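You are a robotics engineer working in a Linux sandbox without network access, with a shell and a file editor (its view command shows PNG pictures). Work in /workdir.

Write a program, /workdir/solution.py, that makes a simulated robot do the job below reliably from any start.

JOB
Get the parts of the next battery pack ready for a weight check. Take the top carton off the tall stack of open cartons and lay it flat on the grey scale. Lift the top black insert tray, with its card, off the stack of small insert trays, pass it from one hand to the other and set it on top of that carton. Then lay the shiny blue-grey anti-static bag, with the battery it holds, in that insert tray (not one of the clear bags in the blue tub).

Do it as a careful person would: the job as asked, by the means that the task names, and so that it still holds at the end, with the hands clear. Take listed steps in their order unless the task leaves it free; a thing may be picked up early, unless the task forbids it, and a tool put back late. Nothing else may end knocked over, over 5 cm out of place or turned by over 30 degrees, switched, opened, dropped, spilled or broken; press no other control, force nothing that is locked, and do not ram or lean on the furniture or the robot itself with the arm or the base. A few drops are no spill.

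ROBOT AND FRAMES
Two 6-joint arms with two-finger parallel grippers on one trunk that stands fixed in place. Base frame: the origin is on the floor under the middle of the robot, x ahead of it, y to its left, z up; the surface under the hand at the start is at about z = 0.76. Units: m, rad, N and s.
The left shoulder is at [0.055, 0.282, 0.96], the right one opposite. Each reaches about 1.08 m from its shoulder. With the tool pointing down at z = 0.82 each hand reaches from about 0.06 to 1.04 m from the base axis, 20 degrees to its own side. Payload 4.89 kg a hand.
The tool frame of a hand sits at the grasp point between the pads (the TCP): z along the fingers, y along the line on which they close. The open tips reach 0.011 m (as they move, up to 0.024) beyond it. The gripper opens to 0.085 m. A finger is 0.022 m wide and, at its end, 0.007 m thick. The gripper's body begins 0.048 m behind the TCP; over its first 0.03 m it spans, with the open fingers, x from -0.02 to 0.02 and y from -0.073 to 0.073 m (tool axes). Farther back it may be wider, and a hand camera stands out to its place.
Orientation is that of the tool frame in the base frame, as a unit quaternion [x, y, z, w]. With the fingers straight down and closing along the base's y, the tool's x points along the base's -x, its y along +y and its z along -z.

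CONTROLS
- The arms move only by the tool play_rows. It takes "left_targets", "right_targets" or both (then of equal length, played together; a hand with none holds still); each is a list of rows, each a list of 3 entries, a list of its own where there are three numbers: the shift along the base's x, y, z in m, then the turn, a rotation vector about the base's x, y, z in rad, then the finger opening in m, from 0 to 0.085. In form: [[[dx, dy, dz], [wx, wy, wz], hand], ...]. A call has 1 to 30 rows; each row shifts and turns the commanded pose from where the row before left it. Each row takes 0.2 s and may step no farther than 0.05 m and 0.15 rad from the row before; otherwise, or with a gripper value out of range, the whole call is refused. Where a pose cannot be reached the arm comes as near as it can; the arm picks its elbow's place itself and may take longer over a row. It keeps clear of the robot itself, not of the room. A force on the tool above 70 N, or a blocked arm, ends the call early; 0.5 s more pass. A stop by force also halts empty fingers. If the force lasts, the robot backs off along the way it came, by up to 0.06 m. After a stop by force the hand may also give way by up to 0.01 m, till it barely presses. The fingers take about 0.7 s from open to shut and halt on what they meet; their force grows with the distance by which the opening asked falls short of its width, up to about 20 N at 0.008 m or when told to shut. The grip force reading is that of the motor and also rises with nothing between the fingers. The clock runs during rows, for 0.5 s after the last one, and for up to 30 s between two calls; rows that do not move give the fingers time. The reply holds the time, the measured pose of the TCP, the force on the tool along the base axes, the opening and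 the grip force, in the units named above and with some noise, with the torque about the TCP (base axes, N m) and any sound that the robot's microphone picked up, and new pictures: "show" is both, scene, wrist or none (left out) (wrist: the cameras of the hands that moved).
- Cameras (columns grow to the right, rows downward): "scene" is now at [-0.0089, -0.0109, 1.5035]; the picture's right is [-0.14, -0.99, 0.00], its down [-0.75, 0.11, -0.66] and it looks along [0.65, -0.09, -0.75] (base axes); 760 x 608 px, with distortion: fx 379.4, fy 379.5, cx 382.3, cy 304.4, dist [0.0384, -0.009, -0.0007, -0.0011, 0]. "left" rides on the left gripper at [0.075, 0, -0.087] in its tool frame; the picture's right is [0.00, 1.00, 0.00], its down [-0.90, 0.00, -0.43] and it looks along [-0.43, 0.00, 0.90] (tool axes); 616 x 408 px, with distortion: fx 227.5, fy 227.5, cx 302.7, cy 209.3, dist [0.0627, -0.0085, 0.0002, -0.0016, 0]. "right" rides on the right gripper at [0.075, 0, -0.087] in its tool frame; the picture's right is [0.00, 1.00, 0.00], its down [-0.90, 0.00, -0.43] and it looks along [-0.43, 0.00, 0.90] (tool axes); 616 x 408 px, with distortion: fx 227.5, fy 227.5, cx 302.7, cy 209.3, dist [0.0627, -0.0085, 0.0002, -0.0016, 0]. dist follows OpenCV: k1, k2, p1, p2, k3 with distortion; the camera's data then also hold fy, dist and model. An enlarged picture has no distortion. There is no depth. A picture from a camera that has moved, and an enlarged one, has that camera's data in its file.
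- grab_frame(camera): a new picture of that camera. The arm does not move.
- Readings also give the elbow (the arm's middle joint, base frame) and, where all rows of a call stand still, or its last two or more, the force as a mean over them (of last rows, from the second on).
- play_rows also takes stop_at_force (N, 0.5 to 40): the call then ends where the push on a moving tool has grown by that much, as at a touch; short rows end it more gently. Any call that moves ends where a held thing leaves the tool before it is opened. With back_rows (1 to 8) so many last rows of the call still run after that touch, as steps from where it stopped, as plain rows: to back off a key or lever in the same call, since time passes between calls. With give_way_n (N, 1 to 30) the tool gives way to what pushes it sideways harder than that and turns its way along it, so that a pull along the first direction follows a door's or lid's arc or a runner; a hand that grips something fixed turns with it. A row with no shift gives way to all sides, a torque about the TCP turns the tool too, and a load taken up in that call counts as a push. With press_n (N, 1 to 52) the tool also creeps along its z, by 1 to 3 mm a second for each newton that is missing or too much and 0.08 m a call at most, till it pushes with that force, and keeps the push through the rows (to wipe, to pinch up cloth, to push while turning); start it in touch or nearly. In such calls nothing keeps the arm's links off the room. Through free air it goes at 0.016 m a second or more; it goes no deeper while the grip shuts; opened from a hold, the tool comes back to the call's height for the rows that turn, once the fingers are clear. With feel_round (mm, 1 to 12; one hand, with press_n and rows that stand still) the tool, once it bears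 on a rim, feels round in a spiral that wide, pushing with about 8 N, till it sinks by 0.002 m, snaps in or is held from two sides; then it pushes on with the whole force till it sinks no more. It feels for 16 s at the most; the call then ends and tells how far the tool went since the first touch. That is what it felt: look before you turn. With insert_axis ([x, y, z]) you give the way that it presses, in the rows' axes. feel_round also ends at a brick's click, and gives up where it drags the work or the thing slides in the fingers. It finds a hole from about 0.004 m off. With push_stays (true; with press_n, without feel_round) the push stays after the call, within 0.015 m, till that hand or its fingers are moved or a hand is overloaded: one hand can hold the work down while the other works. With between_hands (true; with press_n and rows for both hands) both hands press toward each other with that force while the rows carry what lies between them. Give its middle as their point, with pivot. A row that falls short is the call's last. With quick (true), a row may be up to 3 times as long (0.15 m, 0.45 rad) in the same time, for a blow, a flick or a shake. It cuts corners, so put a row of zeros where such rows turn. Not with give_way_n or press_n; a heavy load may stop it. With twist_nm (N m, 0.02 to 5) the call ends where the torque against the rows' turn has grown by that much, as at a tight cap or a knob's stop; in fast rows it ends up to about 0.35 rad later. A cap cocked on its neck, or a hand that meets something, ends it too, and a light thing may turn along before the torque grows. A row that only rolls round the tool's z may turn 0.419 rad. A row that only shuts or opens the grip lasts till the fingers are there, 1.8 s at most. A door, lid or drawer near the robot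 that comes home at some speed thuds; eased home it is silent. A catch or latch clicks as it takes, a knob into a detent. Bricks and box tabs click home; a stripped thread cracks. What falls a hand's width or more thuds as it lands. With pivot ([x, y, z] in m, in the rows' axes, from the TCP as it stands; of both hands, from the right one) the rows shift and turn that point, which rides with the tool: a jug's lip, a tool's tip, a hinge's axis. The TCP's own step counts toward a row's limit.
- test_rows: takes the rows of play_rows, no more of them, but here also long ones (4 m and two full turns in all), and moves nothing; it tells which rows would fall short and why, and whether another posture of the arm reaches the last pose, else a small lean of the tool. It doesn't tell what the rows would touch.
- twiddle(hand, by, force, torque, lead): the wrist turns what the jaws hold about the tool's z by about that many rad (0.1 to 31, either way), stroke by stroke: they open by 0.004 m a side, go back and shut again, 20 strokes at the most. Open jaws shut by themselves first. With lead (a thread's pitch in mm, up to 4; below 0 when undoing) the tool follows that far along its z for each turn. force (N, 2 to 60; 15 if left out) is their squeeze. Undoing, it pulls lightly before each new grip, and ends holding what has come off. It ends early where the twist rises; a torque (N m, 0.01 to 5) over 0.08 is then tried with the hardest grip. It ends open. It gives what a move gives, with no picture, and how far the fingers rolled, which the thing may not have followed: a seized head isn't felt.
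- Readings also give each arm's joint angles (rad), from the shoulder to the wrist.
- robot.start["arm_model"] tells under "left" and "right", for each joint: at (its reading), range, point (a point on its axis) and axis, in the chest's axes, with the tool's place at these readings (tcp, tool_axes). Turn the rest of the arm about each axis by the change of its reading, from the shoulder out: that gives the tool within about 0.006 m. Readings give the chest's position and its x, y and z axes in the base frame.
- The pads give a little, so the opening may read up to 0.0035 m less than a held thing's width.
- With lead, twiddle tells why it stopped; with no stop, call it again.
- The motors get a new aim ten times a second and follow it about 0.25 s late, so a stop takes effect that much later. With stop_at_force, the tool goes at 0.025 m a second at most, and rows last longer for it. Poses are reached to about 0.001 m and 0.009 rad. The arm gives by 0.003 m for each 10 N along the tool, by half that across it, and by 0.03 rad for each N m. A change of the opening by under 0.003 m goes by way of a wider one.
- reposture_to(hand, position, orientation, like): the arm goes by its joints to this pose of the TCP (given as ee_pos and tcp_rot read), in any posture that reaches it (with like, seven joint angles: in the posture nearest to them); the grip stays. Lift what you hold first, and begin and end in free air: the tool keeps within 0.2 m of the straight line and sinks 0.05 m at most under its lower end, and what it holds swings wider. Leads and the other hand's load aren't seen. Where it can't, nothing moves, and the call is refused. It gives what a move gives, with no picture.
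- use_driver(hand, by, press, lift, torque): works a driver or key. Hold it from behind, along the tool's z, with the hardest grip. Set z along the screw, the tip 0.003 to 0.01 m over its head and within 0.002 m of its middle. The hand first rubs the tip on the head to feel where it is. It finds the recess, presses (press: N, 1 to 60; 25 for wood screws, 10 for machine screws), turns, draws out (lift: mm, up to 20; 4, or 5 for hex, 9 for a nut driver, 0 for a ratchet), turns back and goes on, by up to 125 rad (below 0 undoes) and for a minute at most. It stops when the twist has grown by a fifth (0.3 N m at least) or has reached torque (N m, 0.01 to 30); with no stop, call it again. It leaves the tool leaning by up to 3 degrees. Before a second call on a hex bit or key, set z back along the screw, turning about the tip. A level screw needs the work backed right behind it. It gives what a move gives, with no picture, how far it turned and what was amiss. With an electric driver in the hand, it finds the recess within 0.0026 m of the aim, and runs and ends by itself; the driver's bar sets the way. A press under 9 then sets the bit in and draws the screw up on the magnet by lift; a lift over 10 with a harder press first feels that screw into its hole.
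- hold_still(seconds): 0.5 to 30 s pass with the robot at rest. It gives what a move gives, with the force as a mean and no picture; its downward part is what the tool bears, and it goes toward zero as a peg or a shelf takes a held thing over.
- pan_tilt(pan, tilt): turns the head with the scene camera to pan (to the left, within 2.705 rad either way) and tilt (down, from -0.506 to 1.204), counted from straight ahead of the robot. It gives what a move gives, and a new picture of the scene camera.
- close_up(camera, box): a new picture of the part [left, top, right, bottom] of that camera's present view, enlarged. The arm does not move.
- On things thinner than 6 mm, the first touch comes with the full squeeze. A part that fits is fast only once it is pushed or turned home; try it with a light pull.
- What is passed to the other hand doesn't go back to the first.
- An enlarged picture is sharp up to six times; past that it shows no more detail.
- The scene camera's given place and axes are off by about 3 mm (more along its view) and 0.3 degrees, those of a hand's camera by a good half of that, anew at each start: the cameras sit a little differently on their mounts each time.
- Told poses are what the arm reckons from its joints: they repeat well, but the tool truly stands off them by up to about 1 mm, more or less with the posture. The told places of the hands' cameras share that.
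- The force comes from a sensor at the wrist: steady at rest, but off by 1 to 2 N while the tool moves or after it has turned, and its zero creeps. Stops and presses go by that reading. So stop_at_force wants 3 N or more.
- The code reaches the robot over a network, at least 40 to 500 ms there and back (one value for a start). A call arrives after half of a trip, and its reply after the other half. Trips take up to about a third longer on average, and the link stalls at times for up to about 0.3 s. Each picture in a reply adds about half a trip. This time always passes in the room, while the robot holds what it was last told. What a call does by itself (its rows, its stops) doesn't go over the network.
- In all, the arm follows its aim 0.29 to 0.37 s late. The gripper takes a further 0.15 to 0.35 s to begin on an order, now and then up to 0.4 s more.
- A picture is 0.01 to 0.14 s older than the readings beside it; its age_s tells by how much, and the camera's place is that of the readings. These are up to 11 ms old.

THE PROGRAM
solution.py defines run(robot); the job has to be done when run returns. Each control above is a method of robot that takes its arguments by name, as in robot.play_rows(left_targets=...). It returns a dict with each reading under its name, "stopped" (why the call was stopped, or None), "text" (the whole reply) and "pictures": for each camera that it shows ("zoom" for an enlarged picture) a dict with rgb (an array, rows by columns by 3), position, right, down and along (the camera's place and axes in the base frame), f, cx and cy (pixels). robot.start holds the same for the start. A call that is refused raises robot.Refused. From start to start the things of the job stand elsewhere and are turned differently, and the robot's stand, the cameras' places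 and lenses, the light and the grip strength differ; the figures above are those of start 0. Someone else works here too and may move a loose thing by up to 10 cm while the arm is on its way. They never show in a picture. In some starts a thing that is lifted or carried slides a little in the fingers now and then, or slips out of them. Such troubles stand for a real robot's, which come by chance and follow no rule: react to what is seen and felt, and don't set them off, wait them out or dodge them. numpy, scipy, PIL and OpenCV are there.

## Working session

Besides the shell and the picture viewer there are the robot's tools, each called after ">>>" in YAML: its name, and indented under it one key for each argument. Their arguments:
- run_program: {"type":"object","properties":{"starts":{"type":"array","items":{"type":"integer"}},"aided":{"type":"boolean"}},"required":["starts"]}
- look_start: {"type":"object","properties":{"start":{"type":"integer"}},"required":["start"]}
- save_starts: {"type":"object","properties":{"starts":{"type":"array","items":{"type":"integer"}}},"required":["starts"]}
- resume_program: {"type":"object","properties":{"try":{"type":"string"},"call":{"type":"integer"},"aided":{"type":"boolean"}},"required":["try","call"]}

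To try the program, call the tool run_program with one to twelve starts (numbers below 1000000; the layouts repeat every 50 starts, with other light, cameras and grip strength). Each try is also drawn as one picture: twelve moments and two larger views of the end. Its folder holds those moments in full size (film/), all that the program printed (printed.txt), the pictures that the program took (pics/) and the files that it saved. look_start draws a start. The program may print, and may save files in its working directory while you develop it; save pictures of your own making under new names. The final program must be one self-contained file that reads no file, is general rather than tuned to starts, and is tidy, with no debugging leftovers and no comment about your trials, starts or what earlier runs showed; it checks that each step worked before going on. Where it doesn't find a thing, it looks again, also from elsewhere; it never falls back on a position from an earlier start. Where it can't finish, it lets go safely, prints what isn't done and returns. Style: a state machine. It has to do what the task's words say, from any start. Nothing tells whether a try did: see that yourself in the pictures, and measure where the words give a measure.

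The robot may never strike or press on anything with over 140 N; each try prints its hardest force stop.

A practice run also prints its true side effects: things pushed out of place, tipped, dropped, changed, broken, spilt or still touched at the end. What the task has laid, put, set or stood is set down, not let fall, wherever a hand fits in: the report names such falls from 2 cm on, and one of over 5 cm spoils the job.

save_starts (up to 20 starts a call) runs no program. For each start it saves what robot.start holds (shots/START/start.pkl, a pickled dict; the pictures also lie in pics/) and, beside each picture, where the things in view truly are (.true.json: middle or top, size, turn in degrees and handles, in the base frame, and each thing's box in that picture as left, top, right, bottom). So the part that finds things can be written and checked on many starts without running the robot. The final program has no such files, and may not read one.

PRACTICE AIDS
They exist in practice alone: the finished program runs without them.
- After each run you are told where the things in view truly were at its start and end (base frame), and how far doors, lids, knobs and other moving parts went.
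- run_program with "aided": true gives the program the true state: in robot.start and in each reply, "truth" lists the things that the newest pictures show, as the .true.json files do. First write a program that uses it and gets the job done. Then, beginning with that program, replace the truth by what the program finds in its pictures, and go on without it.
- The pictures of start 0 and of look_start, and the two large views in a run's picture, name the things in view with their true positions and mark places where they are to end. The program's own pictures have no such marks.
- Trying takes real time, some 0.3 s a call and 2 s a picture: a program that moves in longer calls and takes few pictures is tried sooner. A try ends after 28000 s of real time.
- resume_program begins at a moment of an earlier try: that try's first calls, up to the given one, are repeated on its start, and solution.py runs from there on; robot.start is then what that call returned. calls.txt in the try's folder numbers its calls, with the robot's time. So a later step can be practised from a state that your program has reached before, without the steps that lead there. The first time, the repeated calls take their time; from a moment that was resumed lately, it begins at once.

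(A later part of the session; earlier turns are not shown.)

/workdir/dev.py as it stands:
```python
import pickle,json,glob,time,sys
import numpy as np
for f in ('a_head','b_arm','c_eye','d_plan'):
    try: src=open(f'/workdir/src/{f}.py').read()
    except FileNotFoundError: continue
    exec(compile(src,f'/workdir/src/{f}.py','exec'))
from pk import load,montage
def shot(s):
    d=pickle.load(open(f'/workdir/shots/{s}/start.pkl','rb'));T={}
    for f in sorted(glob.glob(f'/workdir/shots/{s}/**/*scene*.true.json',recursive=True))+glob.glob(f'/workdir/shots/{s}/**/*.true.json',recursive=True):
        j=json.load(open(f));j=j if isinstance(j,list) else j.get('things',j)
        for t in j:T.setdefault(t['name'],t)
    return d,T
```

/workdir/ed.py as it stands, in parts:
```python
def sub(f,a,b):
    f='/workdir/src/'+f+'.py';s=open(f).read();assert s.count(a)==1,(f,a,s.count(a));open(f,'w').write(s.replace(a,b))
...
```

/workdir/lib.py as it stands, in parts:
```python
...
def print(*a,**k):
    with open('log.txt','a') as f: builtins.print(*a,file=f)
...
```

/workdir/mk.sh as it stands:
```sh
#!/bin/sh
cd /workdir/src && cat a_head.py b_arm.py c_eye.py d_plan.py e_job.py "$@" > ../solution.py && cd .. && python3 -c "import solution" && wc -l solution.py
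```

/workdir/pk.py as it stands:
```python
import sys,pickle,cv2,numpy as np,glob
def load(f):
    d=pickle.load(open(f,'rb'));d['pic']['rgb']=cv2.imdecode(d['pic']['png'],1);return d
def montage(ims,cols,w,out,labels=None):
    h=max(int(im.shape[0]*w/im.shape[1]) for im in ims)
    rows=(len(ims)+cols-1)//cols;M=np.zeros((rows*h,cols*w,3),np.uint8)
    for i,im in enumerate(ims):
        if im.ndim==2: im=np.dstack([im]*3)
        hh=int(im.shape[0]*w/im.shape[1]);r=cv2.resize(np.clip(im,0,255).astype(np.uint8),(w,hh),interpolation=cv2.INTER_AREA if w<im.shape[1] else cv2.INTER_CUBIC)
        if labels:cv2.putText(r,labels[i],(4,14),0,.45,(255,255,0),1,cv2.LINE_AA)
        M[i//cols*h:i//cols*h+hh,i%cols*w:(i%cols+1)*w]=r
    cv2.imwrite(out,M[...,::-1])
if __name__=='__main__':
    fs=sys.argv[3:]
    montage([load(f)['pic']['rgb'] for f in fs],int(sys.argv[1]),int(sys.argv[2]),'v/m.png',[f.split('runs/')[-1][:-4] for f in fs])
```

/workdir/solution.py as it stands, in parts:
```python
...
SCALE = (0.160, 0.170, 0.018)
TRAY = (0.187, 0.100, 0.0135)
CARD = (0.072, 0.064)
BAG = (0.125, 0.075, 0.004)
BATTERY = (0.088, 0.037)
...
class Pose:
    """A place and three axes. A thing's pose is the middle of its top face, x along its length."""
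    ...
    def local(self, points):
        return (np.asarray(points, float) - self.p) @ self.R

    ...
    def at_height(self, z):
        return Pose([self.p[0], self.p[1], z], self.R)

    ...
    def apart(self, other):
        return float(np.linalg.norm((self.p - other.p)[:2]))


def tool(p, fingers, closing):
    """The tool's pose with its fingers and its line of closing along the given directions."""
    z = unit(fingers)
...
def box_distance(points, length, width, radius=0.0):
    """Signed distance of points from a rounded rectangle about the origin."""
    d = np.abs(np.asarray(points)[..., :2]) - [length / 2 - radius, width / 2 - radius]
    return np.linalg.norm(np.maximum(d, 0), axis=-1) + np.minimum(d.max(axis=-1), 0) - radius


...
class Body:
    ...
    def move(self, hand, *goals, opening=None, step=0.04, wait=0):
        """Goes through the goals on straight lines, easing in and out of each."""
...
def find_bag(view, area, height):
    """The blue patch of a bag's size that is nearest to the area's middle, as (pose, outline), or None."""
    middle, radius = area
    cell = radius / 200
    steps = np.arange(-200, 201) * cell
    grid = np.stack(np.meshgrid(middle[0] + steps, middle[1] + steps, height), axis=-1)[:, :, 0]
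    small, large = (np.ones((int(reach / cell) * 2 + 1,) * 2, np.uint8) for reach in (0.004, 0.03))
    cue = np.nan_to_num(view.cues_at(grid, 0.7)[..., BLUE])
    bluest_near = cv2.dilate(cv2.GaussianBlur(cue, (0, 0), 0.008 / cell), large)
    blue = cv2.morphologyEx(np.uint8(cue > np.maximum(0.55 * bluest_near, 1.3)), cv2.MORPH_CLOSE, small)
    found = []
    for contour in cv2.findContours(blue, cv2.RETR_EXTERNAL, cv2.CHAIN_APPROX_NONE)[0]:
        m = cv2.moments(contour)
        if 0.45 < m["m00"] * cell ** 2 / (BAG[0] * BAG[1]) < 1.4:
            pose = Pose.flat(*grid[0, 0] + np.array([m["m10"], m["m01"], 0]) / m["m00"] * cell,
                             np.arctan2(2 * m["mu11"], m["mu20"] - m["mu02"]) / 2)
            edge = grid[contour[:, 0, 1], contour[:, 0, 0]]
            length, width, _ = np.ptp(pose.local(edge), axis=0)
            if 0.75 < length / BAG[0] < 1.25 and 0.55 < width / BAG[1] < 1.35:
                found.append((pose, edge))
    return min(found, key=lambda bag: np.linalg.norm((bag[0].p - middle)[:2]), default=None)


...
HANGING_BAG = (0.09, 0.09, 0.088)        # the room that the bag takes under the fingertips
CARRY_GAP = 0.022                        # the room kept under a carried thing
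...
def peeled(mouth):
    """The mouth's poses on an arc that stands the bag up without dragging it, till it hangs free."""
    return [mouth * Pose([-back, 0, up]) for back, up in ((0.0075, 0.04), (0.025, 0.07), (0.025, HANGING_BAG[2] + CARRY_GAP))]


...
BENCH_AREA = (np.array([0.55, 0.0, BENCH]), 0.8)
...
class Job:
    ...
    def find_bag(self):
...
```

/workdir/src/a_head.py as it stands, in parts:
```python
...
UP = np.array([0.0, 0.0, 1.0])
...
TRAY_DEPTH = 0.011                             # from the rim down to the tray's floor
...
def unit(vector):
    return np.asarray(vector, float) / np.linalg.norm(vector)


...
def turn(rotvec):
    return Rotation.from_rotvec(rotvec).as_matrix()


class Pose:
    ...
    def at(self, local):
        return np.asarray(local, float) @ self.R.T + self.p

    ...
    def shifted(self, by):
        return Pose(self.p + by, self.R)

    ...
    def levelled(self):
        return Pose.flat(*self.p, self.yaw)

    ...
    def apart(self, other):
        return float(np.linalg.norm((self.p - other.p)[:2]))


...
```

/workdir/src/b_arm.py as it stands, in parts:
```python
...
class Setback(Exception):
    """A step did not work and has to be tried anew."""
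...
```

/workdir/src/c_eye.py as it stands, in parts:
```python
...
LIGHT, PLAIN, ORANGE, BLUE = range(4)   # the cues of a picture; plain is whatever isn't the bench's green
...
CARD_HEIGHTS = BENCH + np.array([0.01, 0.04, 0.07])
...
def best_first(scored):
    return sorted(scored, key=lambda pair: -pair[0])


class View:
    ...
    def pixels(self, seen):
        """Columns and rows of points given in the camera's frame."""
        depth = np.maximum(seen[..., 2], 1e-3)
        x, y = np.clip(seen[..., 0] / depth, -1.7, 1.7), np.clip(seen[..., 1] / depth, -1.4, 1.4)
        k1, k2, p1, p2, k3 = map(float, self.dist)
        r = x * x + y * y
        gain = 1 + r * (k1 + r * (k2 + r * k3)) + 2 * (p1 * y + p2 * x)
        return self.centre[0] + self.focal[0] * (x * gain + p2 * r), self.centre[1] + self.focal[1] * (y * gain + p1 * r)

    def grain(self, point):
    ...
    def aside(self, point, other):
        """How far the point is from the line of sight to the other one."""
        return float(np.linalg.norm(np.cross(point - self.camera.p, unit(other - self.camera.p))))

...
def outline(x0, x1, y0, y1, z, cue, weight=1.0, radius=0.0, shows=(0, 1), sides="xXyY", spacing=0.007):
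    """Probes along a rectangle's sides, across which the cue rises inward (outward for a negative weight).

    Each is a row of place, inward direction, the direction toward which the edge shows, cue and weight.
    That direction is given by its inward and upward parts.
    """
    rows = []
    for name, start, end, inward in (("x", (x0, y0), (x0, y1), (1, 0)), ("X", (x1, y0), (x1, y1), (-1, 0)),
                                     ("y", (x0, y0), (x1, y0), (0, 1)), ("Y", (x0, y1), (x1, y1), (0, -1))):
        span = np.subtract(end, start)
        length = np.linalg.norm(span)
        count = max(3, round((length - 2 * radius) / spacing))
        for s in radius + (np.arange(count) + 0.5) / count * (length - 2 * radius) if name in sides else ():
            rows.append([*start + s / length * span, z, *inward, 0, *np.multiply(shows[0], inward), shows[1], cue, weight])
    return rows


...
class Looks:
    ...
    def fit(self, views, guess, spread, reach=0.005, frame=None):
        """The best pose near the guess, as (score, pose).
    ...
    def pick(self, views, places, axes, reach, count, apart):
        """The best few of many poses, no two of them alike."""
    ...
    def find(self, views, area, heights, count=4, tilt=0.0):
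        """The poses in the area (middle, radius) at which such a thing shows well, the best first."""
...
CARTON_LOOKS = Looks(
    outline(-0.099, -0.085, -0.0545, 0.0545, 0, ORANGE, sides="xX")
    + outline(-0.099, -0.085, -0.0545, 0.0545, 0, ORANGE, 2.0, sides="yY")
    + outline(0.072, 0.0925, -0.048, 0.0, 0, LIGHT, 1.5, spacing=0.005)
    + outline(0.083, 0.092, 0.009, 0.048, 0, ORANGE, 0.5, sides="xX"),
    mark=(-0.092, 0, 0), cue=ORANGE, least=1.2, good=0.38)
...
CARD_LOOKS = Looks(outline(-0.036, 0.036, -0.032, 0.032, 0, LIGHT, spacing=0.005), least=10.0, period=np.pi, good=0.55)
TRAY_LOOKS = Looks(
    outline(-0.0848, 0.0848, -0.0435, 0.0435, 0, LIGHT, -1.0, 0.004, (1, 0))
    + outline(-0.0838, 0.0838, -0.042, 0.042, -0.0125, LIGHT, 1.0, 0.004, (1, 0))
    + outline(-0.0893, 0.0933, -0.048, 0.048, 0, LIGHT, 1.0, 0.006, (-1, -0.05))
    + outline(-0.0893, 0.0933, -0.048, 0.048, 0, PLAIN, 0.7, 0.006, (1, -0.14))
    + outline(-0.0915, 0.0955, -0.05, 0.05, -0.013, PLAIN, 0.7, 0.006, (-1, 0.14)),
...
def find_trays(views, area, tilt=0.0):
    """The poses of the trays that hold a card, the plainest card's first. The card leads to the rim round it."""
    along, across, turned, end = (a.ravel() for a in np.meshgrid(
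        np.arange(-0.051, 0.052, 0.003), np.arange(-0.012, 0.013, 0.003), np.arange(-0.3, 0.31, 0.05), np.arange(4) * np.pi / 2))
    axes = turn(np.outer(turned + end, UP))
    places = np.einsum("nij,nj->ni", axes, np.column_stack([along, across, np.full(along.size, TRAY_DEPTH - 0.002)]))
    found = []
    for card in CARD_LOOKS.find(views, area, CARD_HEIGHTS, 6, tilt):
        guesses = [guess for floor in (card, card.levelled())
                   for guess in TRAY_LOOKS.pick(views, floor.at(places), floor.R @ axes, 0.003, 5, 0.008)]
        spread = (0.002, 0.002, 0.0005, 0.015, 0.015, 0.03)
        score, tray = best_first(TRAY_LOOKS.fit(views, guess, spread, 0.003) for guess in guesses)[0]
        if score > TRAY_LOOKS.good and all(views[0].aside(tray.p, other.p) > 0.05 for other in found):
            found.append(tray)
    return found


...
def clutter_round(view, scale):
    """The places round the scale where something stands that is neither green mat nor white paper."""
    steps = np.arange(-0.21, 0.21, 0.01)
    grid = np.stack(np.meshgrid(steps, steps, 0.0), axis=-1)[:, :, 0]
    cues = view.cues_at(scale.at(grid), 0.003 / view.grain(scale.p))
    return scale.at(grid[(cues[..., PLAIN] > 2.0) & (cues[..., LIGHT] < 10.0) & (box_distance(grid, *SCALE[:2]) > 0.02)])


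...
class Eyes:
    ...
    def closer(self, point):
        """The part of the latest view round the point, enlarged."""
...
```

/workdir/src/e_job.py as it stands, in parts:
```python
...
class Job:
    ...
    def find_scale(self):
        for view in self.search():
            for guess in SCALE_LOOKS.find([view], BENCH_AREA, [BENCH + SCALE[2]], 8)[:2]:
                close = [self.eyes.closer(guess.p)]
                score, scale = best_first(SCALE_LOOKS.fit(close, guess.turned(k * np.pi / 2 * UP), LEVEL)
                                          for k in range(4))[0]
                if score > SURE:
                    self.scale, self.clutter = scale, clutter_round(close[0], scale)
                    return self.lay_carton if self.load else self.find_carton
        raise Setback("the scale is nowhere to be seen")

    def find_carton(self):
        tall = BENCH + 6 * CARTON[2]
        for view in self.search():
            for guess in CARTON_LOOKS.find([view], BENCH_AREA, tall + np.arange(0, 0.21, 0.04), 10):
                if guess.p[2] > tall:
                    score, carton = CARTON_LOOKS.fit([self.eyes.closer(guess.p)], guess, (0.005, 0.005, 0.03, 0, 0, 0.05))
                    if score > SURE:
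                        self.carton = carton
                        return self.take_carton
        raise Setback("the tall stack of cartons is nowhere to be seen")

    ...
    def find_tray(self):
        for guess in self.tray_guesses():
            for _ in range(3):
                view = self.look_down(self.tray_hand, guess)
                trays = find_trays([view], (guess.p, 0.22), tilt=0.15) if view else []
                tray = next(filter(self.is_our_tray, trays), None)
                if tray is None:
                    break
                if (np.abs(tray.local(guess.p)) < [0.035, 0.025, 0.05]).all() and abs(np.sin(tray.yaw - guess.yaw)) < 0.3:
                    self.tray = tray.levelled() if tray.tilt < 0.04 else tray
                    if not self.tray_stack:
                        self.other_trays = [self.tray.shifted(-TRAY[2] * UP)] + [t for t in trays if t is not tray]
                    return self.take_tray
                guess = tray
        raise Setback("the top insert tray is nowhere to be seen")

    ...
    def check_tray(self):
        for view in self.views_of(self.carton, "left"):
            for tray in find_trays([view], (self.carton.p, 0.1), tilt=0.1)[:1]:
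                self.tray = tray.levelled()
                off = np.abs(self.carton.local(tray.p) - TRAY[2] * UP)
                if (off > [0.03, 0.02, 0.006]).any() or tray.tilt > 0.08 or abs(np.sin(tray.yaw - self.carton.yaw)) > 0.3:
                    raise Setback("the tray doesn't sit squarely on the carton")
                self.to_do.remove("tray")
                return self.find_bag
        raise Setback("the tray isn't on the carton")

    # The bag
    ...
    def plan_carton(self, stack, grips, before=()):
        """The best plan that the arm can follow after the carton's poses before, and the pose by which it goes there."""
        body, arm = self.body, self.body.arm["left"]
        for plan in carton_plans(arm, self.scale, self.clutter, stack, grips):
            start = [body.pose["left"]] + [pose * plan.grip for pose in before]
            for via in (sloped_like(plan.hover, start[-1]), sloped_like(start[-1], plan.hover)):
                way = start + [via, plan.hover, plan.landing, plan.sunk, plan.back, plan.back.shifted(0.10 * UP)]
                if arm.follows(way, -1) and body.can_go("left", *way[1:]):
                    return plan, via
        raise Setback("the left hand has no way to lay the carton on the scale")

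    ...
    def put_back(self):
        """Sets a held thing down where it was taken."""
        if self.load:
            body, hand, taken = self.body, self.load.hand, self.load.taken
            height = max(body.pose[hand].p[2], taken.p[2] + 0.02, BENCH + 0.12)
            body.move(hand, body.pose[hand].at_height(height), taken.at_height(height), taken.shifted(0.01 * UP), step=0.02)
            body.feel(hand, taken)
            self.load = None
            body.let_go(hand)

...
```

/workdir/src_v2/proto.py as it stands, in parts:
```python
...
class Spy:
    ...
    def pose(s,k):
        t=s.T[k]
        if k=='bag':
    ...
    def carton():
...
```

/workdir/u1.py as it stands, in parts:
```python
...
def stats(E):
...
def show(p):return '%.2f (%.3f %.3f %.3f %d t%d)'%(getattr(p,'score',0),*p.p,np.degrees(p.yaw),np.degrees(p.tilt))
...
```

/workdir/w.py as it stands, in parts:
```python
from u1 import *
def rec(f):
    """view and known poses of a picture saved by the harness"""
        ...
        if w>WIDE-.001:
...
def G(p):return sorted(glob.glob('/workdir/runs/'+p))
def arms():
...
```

```bash
cd /workdir && cat > u14.py <<'E'
from w import *
from multiprocessing import Pool
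import time
cv2.setNumThreads(1)
def job(f):
    try:d,v,K=rec(f)
    except Exception as e:return None
    views=[v]
    if 'pass_tray' in f:area=(K['held'].p+[.001,-.001,0],.09)
    elif 'check_tray' in f:area=(K['carton'].p,.1)
    else:
        c=v.camera;area=(np.array([c.p[0],c.p[1],.8])-.075*K['hand'].R[:,0],.22)
    t0=time.time();out=[]
    for tray in find_trays(views,area,.15):
        ray=unit(tray.p-v.camera.p)
        s,r=best_first(TRAY_LOOKS.fit(views,tray.levelled().shifted(dd*ray),(.005,.002,.006,.015,.015,.03),.003) for dd in (-.015,0,.015,.03))[0]
        out.append((f[14:],tray.score,s,(r.p-tray.p)*1000,np.degrees([tray.tilt,r.tilt]),tray.p[2]))
    return out
fs=[f for p in ('pass_tray_left','find_tray_right','find_tray_left','check_tray_left') for f in G('0[234]*/*_%s.pkl'%p)]
print(len(fs))
with Pool(2) as P:R=[x for o in P.map(job,fs) if o for x in o]
pickle.dump(R,open('v/u14.pkl','wb'))
stats([[r[1],r[2]-r[1],*r[3]] for r in R])
for r in R:
    if r[2]-r[1]>.025 or (r[2]>r[1] and abs(r[3][2])>4):print(r[0],'%.2f %.2f'%r[1:3],r[3].round(1),r[4].round(1),round(r[5],4))
E
OMP_NUM_THREADS=1 OPENBLAS_NUM_THREADS=1 python3 u14.py
```

```text
184
   n 264 mean [ 0.58  0.01 -0.14 -0.73  0.75] 
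        sd [0.1  0.02 1.25 2.19 3.92] 
       min [  0.31  -0.04  -6.82 -12.71 -20.08] 
       max [ 0.74  0.12  4.23  1.5  16.77]
021_start6/17_pass_tray_left.pkl 0.46 0.52 [-0.5 -2.9 -5.3] [2.4 0.2] 0.8012
022_start16/17_pass_tray_left.pkl 0.31 0.32 [ -2.9  -5.3 -11.2] [9.9 1.1] 0.8647
022_start21/19_pass_tray_left.pkl 0.35 0.41 [-2.1 -1.4 -5.5] [4.3 0.6] 0.7964
022_start29/18_pass_tray_left.pkl 0.50 0.53 [ 0.  -2.2 -3.8] [0.5 1. ] 0.7986
022_start56/17_pass_tray_left.pkl 0.31 0.32 [ -3.9  -7.1 -13.7] [8.8 2. ] 0.8666
025_start55/18_pass_tray_left.pkl 0.53 0.55 [-0.3 -1.8 -3. ] [1.4 0.2] 0.7995
047_start7/17_pass_tray_left.pkl 0.41 0.45 [ 0.6 -4.3 -6.6] [6.8 4.4] 0.814
047_start7/27_pass_tray_left.pkl 0.40 0.52 [  4.  -11.9 -19.3] [6.8 0.1] 0.814
047_start7/32_pass_tray_left.pkl 0.42 0.45 [ 0.3 -3.9 -6. ] [6.8 4.6] 0.814
047_start7/37_pass_tray_left.pkl 0.40 0.52 [  4.2 -12.6 -20.1] [6.3 0.9] 0.8143
021_start0/12_find_tray_right.pkl 0.43 0.49 [-6.8 -8.6 14.7] [0.  0.9] 0.8155
021_start2/12_find_tray_right.pkl 0.45 0.48 [-3.1 -8.5 13.9] [0.8 1.7] 0.8137
021_start5/12_find_tray_right.pkl 0.74 0.75 [ 0.8 -2.1  4.3] [0.9 1.1] 0.7732
021_start8/12_find_tray_right.pkl 0.44 0.50 [-6.7 -7.9 14.3] [0.2 1.3] 0.8144
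022_start10/12_find_tray_right.pkl 0.47 0.50 [-4.3 -8.3 14.1] [2.1 1.6] 0.8133
022_start21/12_find_tray_right.pkl 0.71 0.74 [ 0.3 -0.   1.4] [0.7 0.2] 0.7724
022_start29/12_find_tray_right.pkl 0.43 0.48 [-6.2 -7.4 14.2] [0.2 1.4] 0.8151
025_start20/12_find_tray_right.pkl 0.39 0.43 [ -6.3 -12.7  16.7] [0.4 1.7] 0.8141
025_start51/16_find_tray_right.pkl 0.38 0.45 [-3.3  0.1  4.6] [1.8 0.5] 0.8002
025_start51/17_find_tray_right.pkl 0.41 0.45 [-3.7 -0.2  6.3] [1.6 1.4] 0.8006
025_start52/13_find_tray_right.pkl 0.41 0.46 [ -5.5 -12.2  15. ] [1.2 0.9] 0.8153
025_start54/13_find_tray_right.pkl 0.42 0.49 [ -5.4 -10.7  16.8] [0.7 1.2] 0.8147
047_start3/16_find_tray_right.pkl 0.44 0.47 [-1.7 -0.4  1.9] [2.  1.4] 0.7996
047_start3/17_find_tray_right.pkl 0.44 0.47 [-4.   0.6  7.2] [1.5 1.4] 0.8005
030_start27/24_check_tray_left.pkl 0.57 0.59 [-0.3  0.1  3.2] [1.4 0.7] 0.8095
```

```bash
cd /workdir && cat > u14.py <<'E'
from w import *
from multiprocessing import Pool
import time
cv2.setNumThreads(1)
def find_trays2(views, area, tilt=0.0):
    along, across, turned, end = (a.ravel() for a in np.meshgrid(
        np.arange(-0.051, 0.052, 0.003), np.arange(-0.012, 0.013, 0.003), np.arange(-0.3, 0.31, 0.05), np.arange(4) * np.pi / 2))
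    axes = turn(np.outer(turned + end, UP))
    places = np.einsum("nij,nj->ni", axes, np.column_stack([along, across, np.full(along.size, TRAY_DEPTH - 0.002)]))
    found = []
    for card in CARD_LOOKS.find(views, area, CARD_HEIGHTS, 6, tilt):
        level = CARD_LOOKS.fit(views, card.levelled(), (0.002, 0.002, 0.012, 0, 0, 0.04), 0.003)[1]
        guesses = [guess for floor in (card, level)
                   for guess in TRAY_LOOKS.pick(views, floor.at(places), floor.R @ axes, 0.003, 5, 0.008)]
        spread = (0.002, 0.002, 0.0005, 0.015, 0.015, 0.03)
        score, tray = best_first(TRAY_LOOKS.fit(views, guess, spread, 0.003) for guess in guesses)[0]
        if score > TRAY_LOOKS.good and all(views[0].aside(tray.p, other.p) > 0.05 for other in found):
            found.append(tray)
    return found
def job(f):
    try:d,v,K=rec(f)
    except Exception as e:return None
    views=[v]
    if 'pass_tray' in f:area=(K['held'].p+[.001,-.001,0],.09)
    elif 'check_tray' in f:area=(K['carton'].p,.1)
    else:
        c=v.camera;area=(np.array([c.p[0],c.p[1],.8])-.075*K['hand'].R[:,0],.22)
    return f[14:],find_trays(views,area,.15),find_trays2(views,area,.15),K.get('held')
fs=[f for p in ('pass_tray_left','find_tray_right','find_tray_left','check_tray_left') for f in G('0[234]*/*_%s.pkl'%p)]
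print(len(fs))
with Pool(2) as P:R=[o for o in P.map(job,fs) if o]
for f,A,B,H in R:
    if len(A)!=len(B) or any(abs(a.p[2]-b.p[2])>.002 or a.apart(b)>.005 for a,b in zip(A,B)):print(f,[show(a) for a in A],[show(b) for b in B],H and show(H))
for i in (1,2):
    print('pass');stats([ (r[i][0].p-r[3].p)*1000 for r in R if 'pass' in r[0] and r[i]])
    print('stack');stats([[t.p[2]*1000] for r in R if 'find_tray_right' in r[0] for t in r[i] if t.p[2]>.807 and t.p[0]>.84])
E
OMP_NUM_THREADS=1 OPENBLAS_NUM_THREADS=1 python3 u14.py
```

```text
184
021_start5/17_pass_tray_left.pkl ['0.54 (0.599 -0.099 0.799 -97 t0)'] ['0.55 (0.599 -0.101 0.797 -97 t0)'] 0.00 (0.598 -0.103 0.797 -97 t0)
021_start6/17_pass_tray_left.pkl ['0.46 (0.600 -0.097 0.801 82 t2)'] ['0.51 (0.600 -0.095 0.798 -97 t0)'] 0.00 (0.598 -0.104 0.796 -96 t0)
021_start7/17_pass_tray_left.pkl ['0.51 (0.601 -0.096 0.800 -97 t1)'] ['0.53 (0.601 -0.097 0.798 -97 t0)'] 0.00 (0.598 -0.104 0.797 -96 t0)
021_start8/18_pass_tray_left.pkl ['0.55 (0.600 -0.149 0.798 -100 t1)'] ['0.57 (0.600 -0.151 0.796 -100 t0)'] 0.00 (0.598 -0.157 0.796 -100 t0)
022_start20/22_pass_tray_left.pkl ['0.54 (0.650 -0.098 0.798 -96 t0)'] ['0.55 (0.650 -0.099 0.795 -96 t0)'] 0.00 (0.648 -0.106 0.796 -96 t0)
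022_start22/17_pass_tray_left.pkl ['0.54 (0.649 -0.096 0.799 -96 t0)'] ['0.56 (0.648 -0.097 0.797 -96 t0)'] 0.00 (0.647 -0.103 0.796 -96 t0)
022_start26/17_pass_tray_left.pkl ['0.52 (0.649 -0.147 0.799 -100 t0)'] ['0.54 (0.648 -0.148 0.797 -100 t0)'] 0.00 (0.647 -0.156 0.797 -100 t0)
025_start55/18_pass_tray_left.pkl ['0.53 (0.598 -0.101 0.799 -97 t1)'] ['0.55 (0.598 -0.103 0.797 -97 t0)'] 0.00 (0.598 -0.105 0.796 -96 t0)
030_start17/17_pass_tray_left.pkl ['0.52 (0.600 -0.047 0.798 -93 t0)'] ['0.54 (0.600 -0.049 0.795 -93 t0)'] 0.00 (0.599 -0.056 0.796 -93 t0)
047_start1/17_pass_tray_left.pkl ['0.50 (0.388 -0.068 0.835 -94 t0)'] ['0.51 (0.388 -0.070 0.832 -94 t0)'] 0.00 (0.389 -0.072 0.834 -94 t0)
047_start20/18_pass_tray_left.pkl ['0.56 (0.648 -0.098 0.798 -96 t0)'] ['0.57 (0.648 -0.100 0.796 -96 t0)'] 0.00 (0.647 -0.106 0.796 -96 t0)
047_start7/17_pass_tray_left.pkl ['0.41 (0.594 -0.089 0.814 85 t6)'] ['0.52 (0.598 -0.101 0.795 83 t0)'] 0.00 (0.596 -0.104 0.796 -96 t0)
047_start7/27_pass_tray_left.pkl ['0.40 (0.595 -0.089 0.814 84 t6)'] ['0.52 (0.599 -0.097 0.796 -96 t0)'] 0.00 (0.596 -0.104 0.796 -96 t0)
047_start7/32_pass_tray_left.pkl ['0.42 (0.594 -0.089 0.814 85 t6)'] ['0.52 (0.599 -0.097 0.796 -96 t0)'] 0.00 (0.596 -0.104 0.796 -96 t0)
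047_start7/37_pass_tray_left.pkl ['0.40 (0.595 -0.086 0.814 -95 t6)'] ['0.52 (0.599 -0.098 0.795 -96 t0)'] 0.00 (0.596 -0.105 0.795 -96 t0)
047_start9/18_pass_tray_left.pkl ['0.48 (0.449 -0.110 0.836 -97 t1)'] ['0.49 (0.449 -0.115 0.832 82 t0)'] 0.00 (0.449 -0.112 0.834 -97 t0)
025_start51/16_find_tray_right.pkl ['0.38 (0.877 -0.107 0.800 -94 t1)', '0.60 (0.751 -0.103 0.788 -93 t0)'] ['0.39 (0.877 -0.107 0.800 -94 t1)', '0.56 (0.750 -0.108 0.793 -93 t2)'] None
025_start51/17_find_tray_right.pkl ['0.41 (0.877 -0.107 0.801 -94 t1)', '0.63 (0.751 -0.103 0.789 -93 t0)'] ['0.38 (0.877 -0.107 0.800 -94 t1)', '0.58 (0.750 -0.109 0.789 -93 t3)'] None
022_start29/24_check_tray_left.pkl ['0.57 (0.544 -0.330 0.815 23 t0)'] ['0.59 (0.545 -0.331 0.812 -156 t0)'] None
025_start51/28_check_tray_left.pkl ['0.57 (0.395 -0.065 0.814 -171 t1)'] ['0.60 (0.396 -0.065 0.812 8 t1)'] None
pass
   n 55 mean [0.9  5.99 1.72] 
        sd [1.18 3.86 5.27] 
       min [-2.17 -4.56 -4.2 ] 
       max [ 2.73 18.81 18.94]
stack
   n 72 mean [814.14] 
        sd [1.06] 
       min [808.77] 
       max [816.75]
pass
   n 55 mean [ 1.15  4.78 -0.47] 
        sd [1.03 2.68 2.02] 
       min [-1.63 -4.58 -4.2 ] 
       max [2.95 9.38 9.8 ]
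stack
   n 72 mean [814.16] 
        sd [1.02] 
       min [808.77] 
       max [816.59]
```

```bash
cd /workdir && for d in runs/047_*; do echo $d $(grep "mouth (" $d/log.txt | sed 's/.* y\([-0-9.]*\) .*/\1/' | tr '\n' ' ') "| tray" $(awk '/== check_tray/{f=1} f&&/find TRAYS/{print; exit}' $d/log.txt); done; cat u11.py; python3 u11.py '047*'; cat bagtab.py | head -40
```

```text
runs/047_start0 -174.1 -174.5 -175.0 | tray find TRAYS 0.56 (0.3676 -0.2557 0.8116 y-68.8 t0.6)
runs/047_start1 -176.2 -174.8 -174.9 | tray find TRAYS 0.57 (0.3912 -0.0681 0.8118 y4.3 t0.6)
runs/047_start14 -175.6 -174.6 -175.6 | tray find TRAYS 0.59 (0.5495 -0.2436 0.8132 y-47.9 t0.5)
runs/047_start2 -174.4 -174.3 -175.3 | tray find TRAYS 0.57 (0.4465 -0.3845 0.8130 y-80.0 t0.2)
runs/047_start20 -174.8 -174.7 -174.9 | tray find TRAYS 0.57 (0.6379 -0.3554 0.8112 y-48.2 t0.8)
runs/047_start3 -173.5 -174.6 -133.3 -173.8 -174.6 -174.8 | tray find TRAYS 0.56 (0.4229 -0.1867 0.8118 y175.5 t0.1)
runs/047_start5 -174.7 -174.5 -175.1 | tray find TRAYS 0.57 (0.5238 -0.3581 0.8119 y-28.7 t0.2)
runs/047_start6 -175.7 -174.3 -175.0 | tray find TRAYS 0.54 (0.4797 -0.2945 0.8107 y-56.7 t0.8)
runs/047_start7 -174.8 -174.3 -174.6 174.9 172.0 171.3 | tray find TRAYS 0.52 (0.4663 -0.3697 0.8128 y11.1 t0.5)
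runs/047_start9 -175.3 -174.4 -174.4 | tray find TRAYS 0.56 (0.4498 -0.1104 0.8110 y172.0 t0.6)
from w import *
import sys
ims=[];lab=[]
for p in sys.argv[1:]:
  for t in G(p):
    a=sorted(glob.glob(t+'/*lay_bag*.pkl'));b=sorted(glob.glob(t+'/*check_bag*.pkl'))
    if not a or not b:continue
    im=load(a[0])['pic']['rgb'][150:310,235:375]
    d,v,K=rec(b[0]);tr=K['tray'].both_ways(K['hand'].R[:,0])[0]
    pl=np.rot90(plan(d['pic'],tr.shifted(-.007*UP),.1,.058,.001));pl=cv2.resize(np.ascontiguousarray(pl),(93,160),interpolation=cv2.INTER_AREA)
    ims.append(np.hstack([im,pl]));lab.append(t[14:].replace('start',''))
montage(ims,5,270,'v/m.png',lab)
from dev import *
import re
np.set_printoptions(precision=1,suppress=True,linewidth=200)
none={'013_start3','014_start16','016_start20','016_start16','016_start11'}
ims=[];L=[]
for d in sorted(glob.glob('runs/01[2-6]_start*')):
    fs=sorted(glob.glob(d+'/*baglaid*.pkl')+glob.glob(d+'/*bagmoved*.pkl'))
    if not fs:continue
    D=load(fs[-1]);t=[t for t in D['truth'] if t['name'].startswith('front filled')][0]
    r=D['pic']['right'];yaw=np.arctan2(r[1],r[0])+np.pi/2
    if 'laid' in fs[-1]:
        l=[l for l in open(d+'/log.txt') if re.search(r' r .* w 0.0(59|6)\d* 0\.\d',l)][-1];p=np.array(eval(l[l.index('['):l.index(']')+1]));z=.801
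    else:p=D['pic']['position']-.075*heading(yaw);z=.76
    F=Pose.flat(p[0],p[1],z,yaw);c=F.local(t['centre'])*1000+[20,0,-4];C=F.local(t['corners'])*1000+[20,0,0];C=C[np.argsort(np.arctan2(C[:,1],C[:,0]))]
    print(d[5:],'NONE' if d[5:] in none else 'flag',c,'%.1f'%np.linalg.norm(c),'top %.0f'%((t['top_z']-z)*1000),C.round().astype(int).tolist())
    if 'moved' in fs[-1]:ims.append(D['pic']['rgb'][150:310,223:383]);L.append(d[5:]+(' NONE' if d[5:] in none else ''))
montage(ims,5,300,'v/m.png',L);print(D['rep'].keys())
```

View /workdir/v/m.png

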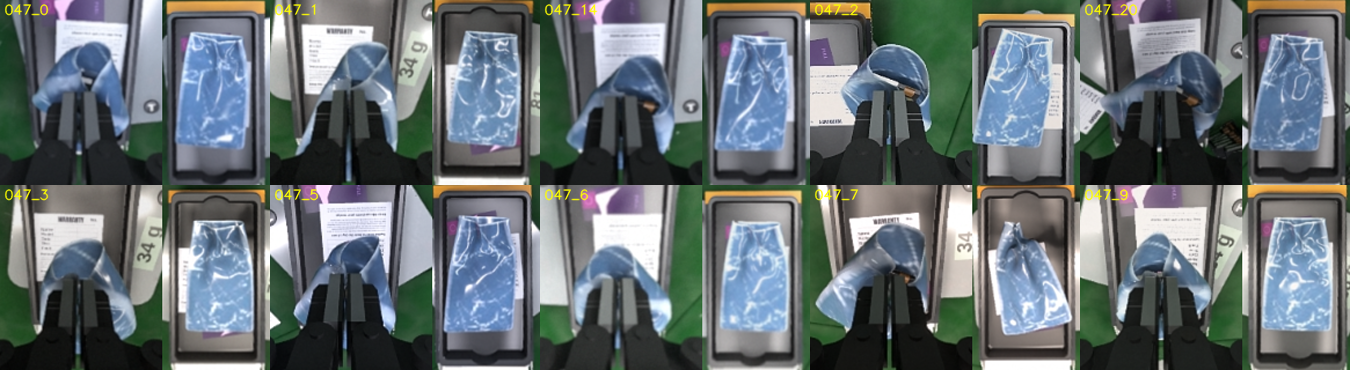

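```bash
cd /workdir && cat > /tmp/e.py <<'E'
import sys;sys.path.insert(0,'/workdir')
from ed import *
sub('src/c_eye.py','''        guesses = [guess for floor in (card, card.levelled())
''','''        level = CARD_LOOKS.fit(views, card.levelled(), (0.002, 0.002, 0.012, 0, 0, 0.04), 0.003)[1]
        guesses = [guess for floor in (card, card.levelled(), level)
''')
sub('src/e_job.py','''                if (off > [0.03, 0.02, 0.006]).any() or tray.tilt > 0.08 or abs(np.sin(tray.yaw - self.carton.yaw)) > 0.3:
                    raise Setback("the tray doesn't sit squarely on the carton")
                self.to_do.remove("tray")
                return self.find_bag
        raise Setback("the tray isn't on the carton")
''','''                askew = abs(np.sin(tray.yaw - self.carton.yaw))
                if (off < [0.03, 0.02, 0.006]).all() and tray.tilt < 0.08 and askew < 0.3:
                    self.to_do.remove("tray")
                    return self.find_bag
        raise Setback("the tray doesn't sit squarely on the carton")
''')
E
cat ed.py; python3 /tmp/e.py; ./mk.sh; awk 'length>120{print FILENAME": "FNR": "length}' src/[a-e]_*.py
```

```text
def sub(f,a,b):
    f='/workdir/src/'+f+'.py';s=open(f).read();assert s.count(a)==1,(f,a,s.count(a));open(f,'w').write(s.replace(a,b))
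def cut(f,a,b,new):
    f='/workdir/src/'+f+'.py';s=open(f).read();assert s.count(a)==1,(f,a,s.count(a));i=s.index(a);j=s.index(b,i+1) if b else len(s);open(f,'w').write(s[:i]+new+s[j:])
1451 solution.py
src/c_eye.py: 45: 121
src/c_eye.py: 81: 123
src/c_eye.py: 226: 129
src/c_eye.py: 268: 121
src/d_plan.py: 210: 126
src/e_job.py: 75: 122
src/e_job.py: 163: 122
src/e_job.py: 223: 122
src/e_job.py: 476: 121
src/e_job.py: 535: 124Traceback (most recent call last):
  File "/tmp/e.py", line 3, in <module>
    sub('src/c_eye.py','''        guesses = [guess for floor in (card, card.levelled())
    ~~~^^^^^^^^^^^^^^^^^^^^^^^^^^^^^^^^^^^^^^^^^^^^^^^^^^^^^^^^^^^^^^^^^^^^^^^^^^^^^^^^
    ''','''        level = CARD_LOOKS.fit(views, card.levelled(), (0.002, 0.002, 0.012, 0, 0, 0.04), 0.003)[1]
    ^^^^^^^^^^^^^^^^^^^^^^^^^^^^^^^^^^^^^^^^^^^^^^^^^^^^^^^^^^^^^^^^^^^^^^^^^^^^^^^^^^^^^^^^^^^^^^^^^^^^^^^^^^
            guesses = [guess for floor in (card, card.levelled(), level)
            ^^^^^^^^^^^^^^^^^^^^^^^^^^^^^^^^^^^^^^^^^^^^^^^^^^^^^^^^^^^^
    ''')
    ^^^^
  File "/workdir/ed.py", line 2, in sub
    f='/workdir/src/'+f+'.py';s=open(f).read();assert s.count(a)==1,(f,a,s.count(a));open(f,'w').write(s.replace(a,b))
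                                ~~~~^^^
FileNotFoundError: [Errno 2] No such file or directory: '/workdir/src/src/c_eye.py.py'
```

```bash
cd /workdir && sed -i "s#'src/c_eye.py'#'c_eye'#; s#'src/e_job.py'#'e_job'#" /tmp/e.py && cat >> /tmp/e.py <<'E'
sub('c_eye','''        return self.centre[0] + self.focal[0] * (x * gain + p2 * r), self.centre[1] + self.focal[1] * (y * gain + p1 * r)
''','''        return (self.centre[0] + self.focal[0] * (x * gain + p2 * r),
                self.centre[1] + self.focal[1] * (y * gain + p1 * r))
''')
sub('c_eye','''            rows.append([*start + s / length * span, z, *inward, 0, *np.multiply(shows[0], inward), shows[1], cue, weight])
''','''            rows.append([*start + s / length * span, z, *inward, 0,
                         *np.multiply(shows[0], inward), shows[1], cue, weight])
''')
sub('c_eye','''        np.arange(-0.051, 0.052, 0.003), np.arange(-0.012, 0.013, 0.003), np.arange(-0.3, 0.31, 0.05), np.arange(4) * np.pi / 2))
''','''        np.arange(-0.051, 0.052, 0.003), np.arange(-0.012, 0.013, 0.003),
        np.arange(-0.3, 0.31, 0.05), np.arange(4) * np.pi / 2))
''')
sub('c_eye','''    return scale.at(grid[(cues[..., PLAIN] > 2.0) & (cues[..., LIGHT] < 10.0) & (box_distance(grid, *SCALE[:2]) > 0.02)])
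''','''    taken = (cues[..., PLAIN] > 2.0) & (cues[..., LIGHT] < 10.0)
    return scale.at(grid[taken & (box_distance(grid, *SCALE[:2]) > 0.02)])
''')
sub('d_plan','''    return [mouth * Pose([-back, 0, up]) for back, up in ((0.0075, 0.04), (0.025, 0.07), (0.025, HANGING_BAG[2] + CARRY_GAP))]
''','''    arc = ((0.0075, 0.04), (0.025, 0.07), (0.025, HANGING_BAG[2] + CARRY_GAP))
    return [mouth * Pose([-back, 0, up]) for back, up in arc]
''')
sub('e_job','''                    score, carton = CARTON_LOOKS.fit([self.eyes.closer(guess.p)], guess, (0.005, 0.005, 0.03, 0, 0, 0.05))
''','''                    close = [self.eyes.closer(guess.p)]
                    score, carton = CARTON_LOOKS.fit(close, guess, (0.005, 0.005, 0.03, 0, 0, 0.05))
''')
sub('e_job','''                if (np.abs(tray.local(guess.p)) < [0.035, 0.025, 0.05]).all() and abs(np.sin(tray.yaw - guess.yaw)) < 0.3:
''','''                if (np.abs(tray.local(guess.p)) < [0.035, 0.025, 0.05]).all() and tray.in_line_with(guess):
''')
sub('e_job','''                askew = abs(np.sin(tray.yaw - self.carton.yaw))
                if (off < [0.03, 0.02, 0.006]).all() and tray.tilt < 0.08 and askew < 0.3:
''','''                if (off < [0.03, 0.02, 0.006]).all() and tray.tilt < 0.08 and tray.in_line_with(self.carton):
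''')
sub('a_head','''        return float(np.linalg.norm((self.p - other.p)[:2]))
''','''        return float(np.linalg.norm((self.p - other.p)[:2]))

    def in_line_with(self, other):
        return abs(np.sin(self.yaw - other.yaw)) < 0.3
''')
sub('e_job','''        """The best plan that the arm can follow after the carton's poses before, and the pose by which it goes there."""
''','''        """The best plan that the arm can follow after the carton's poses before, and a pose on its way there."""
''')
sub('e_job','''            body.move(hand, body.pose[hand].at_height(height), taken.at_height(height), taken.shifted(0.01 * UP), step=0.02)
''','''            way = [body.pose[hand].at_height(height), taken.at_height(height), taken.shifted(0.01 * UP)]
            body.move(hand, *way, step=0.02)
''')
E
python3 /tmp/e.py; ./mk.sh; awk 'length>120{print FILENAME": "FNR": "length}' src/[a-e]_*.py
cat > /tmp/unused.py <<'E'
import ast,re,collections
s=open('/workdir/solution.py').read();t=ast.parse(s)
words=collections.Counter(re.findall(r'\w+',s))
for n in ast.walk(t):
    if isinstance(n,(ast.FunctionDef,ast.ClassDef)) and words[n.name]<2:print('unused def',n.name)
    if isinstance(n,ast.FunctionDef):
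        st={x.id for x in ast.walk(n) if isinstance(x,ast.Name) and isinstance(x.ctx,ast.Store)}|{a.arg for a in n.args.args}
        ld={x.id for x in ast.walk(n) if isinstance(x,ast.Name) and isinstance(x.ctx,ast.Load)}
        if st-ld-{'_','self'}:print(n.name,st-ld)
for n in t.body:
    if isinstance(n,ast.Assign):
        for x in ast.walk(n.targets[0]):
            if isinstance(x,ast.Name) and words[x.id]<2:print('unused',x.id)
E
python3 /tmp/unused.py
```

```text
1461 solution.py
unused def __mul__
unused CARD
```

```bash
cd /workdir && cat > /tmp/e.py <<'E'
import sys;sys.path.insert(0,'/workdir')
from ed import *
sub('a_head','CARD = (0.072, 0.064)\n','')
sub('c_eye','''            length, width, _ = np.ptp(pose.local(edge), axis=0)
            if 0.75 < length / BAG[0] < 1.25 and 0.55 < width / BAG[1] < 1.35:
''','''            local = pose.local(edge)
            length, width, _ = np.ptp(local, axis=0) / BAG
            ends = local[np.abs(local[:, 1]) < 0.015, 0]
            if 0.75 < length < 1.25 and 0.55 < width < 1.35 and min(ends.max(), -ends.min()) > 0.036:
''')
E
python3 /tmp/e.py; ./mk.sh; cat > u14.py <<'E'
from w import *
n=0;bad=[]
for p in ('find_bag_scene','find_bag_right','take_bag_right','check_bag_right'):
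  for f in G('0[34]*/*_%s.pkl'%p):
    try:d,v,K=rec(f)
    except Exception:continue
    area=BENCH_AREA if 'scene' in p else (K['tray'].p,.2) if 'check' in p else (np.array([*K['hand'].p[:2],.76]),.2)
    r=find_bag(v,area,area[0][2]+(.004 if 'check' not in p else -.005));n+=1
    if not r:bad.append(f[14:])
print(n,bad)
E
python3 u14.py; cp -r src src_v3; grep -n "open(\|pickle\|log(" solution.py
```

```text
1462 solution.pyTraceback (most recent call last):
  File "/workdir/u14.py", line 7, in <module>
    area=BENCH_AREA if 'scene' in p else (K['tray'].p,.2) if 'check' in p else (np.array([*K['hand'].p[:2],.76]),.2)
         ^^^^^^^^^^
NameError: name 'BENCH_AREA' is not defined
```

```bash
cd /workdir && head -12 data.py; sed -i '1a BENCH_AREA=(np.array([.55,0,.76]),.8)' u14.py; python3 u14.py
```

```text
from dev import *
import lib
NAMES={'battery carton':'carton','check scale':'scale','insert tray':'tray','front filled anti-static bag':'bag'}
def tpose(k,t):
    if k=='bag':
        c=np.array(t['corners']);e=max([c[0]-c[3]+c[1]-c[2],c[0]-c[1]+c[3]-c[2]],key=np.linalg.norm);e=e*np.sign(e[0])
        return Pose.flat(*c.mean(0)[:2],t['centre'][2],np.arctan2(e[1],e[0]))
    return Pose.flat(*t['centre'][:2],t['centre'][2]+t['size'][2]/2,np.radians(t['yaw']+(90 if k=='carton' else 0)))
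def truth(d):
    T={}
    for t in d['truth'] or []:
        k=NAMES.get(t['name'])
133 ['030_start64/31_find_bag_right.pkl', '030_start64/34_find_bag_right.pkl', '030_start64/37_find_bag_right.pkl', '030_start64/40_find_bag_right.pkl', '030_start64/43_find_bag_right.pkl', '047_start7/49_find_bag_right.pkl', '030_start64/46_take_bag_right.pkl', '030_start64/49_take_bag_right.pkl', '030_start64/52_take_bag_right.pkl', '030_start64/55_take_bag_right.pkl', '030_start64/58_take_bag_right.pkl', '047_start7/50_take_bag_right.pkl']
```

```bash
cd /workdir && head -8 dev.py; sed -i 's/r=find_bag(v,area,area\[0\]\[2\]+(.004 if .check. not in p else -.005))/& or find_bag(v,area,.805)/' u14.py; python3 u14.py
```

```text
import pickle,json,glob,time,sys
import numpy as np
for f in ('a_head','b_arm','c_eye','d_plan'):
    try: src=open(f'/workdir/src/{f}.py').read()
    except FileNotFoundError: continue
    exec(compile(src,f'/workdir/src/{f}.py','exec'))
from pk import load,montage
def shot(s):
133 []
```

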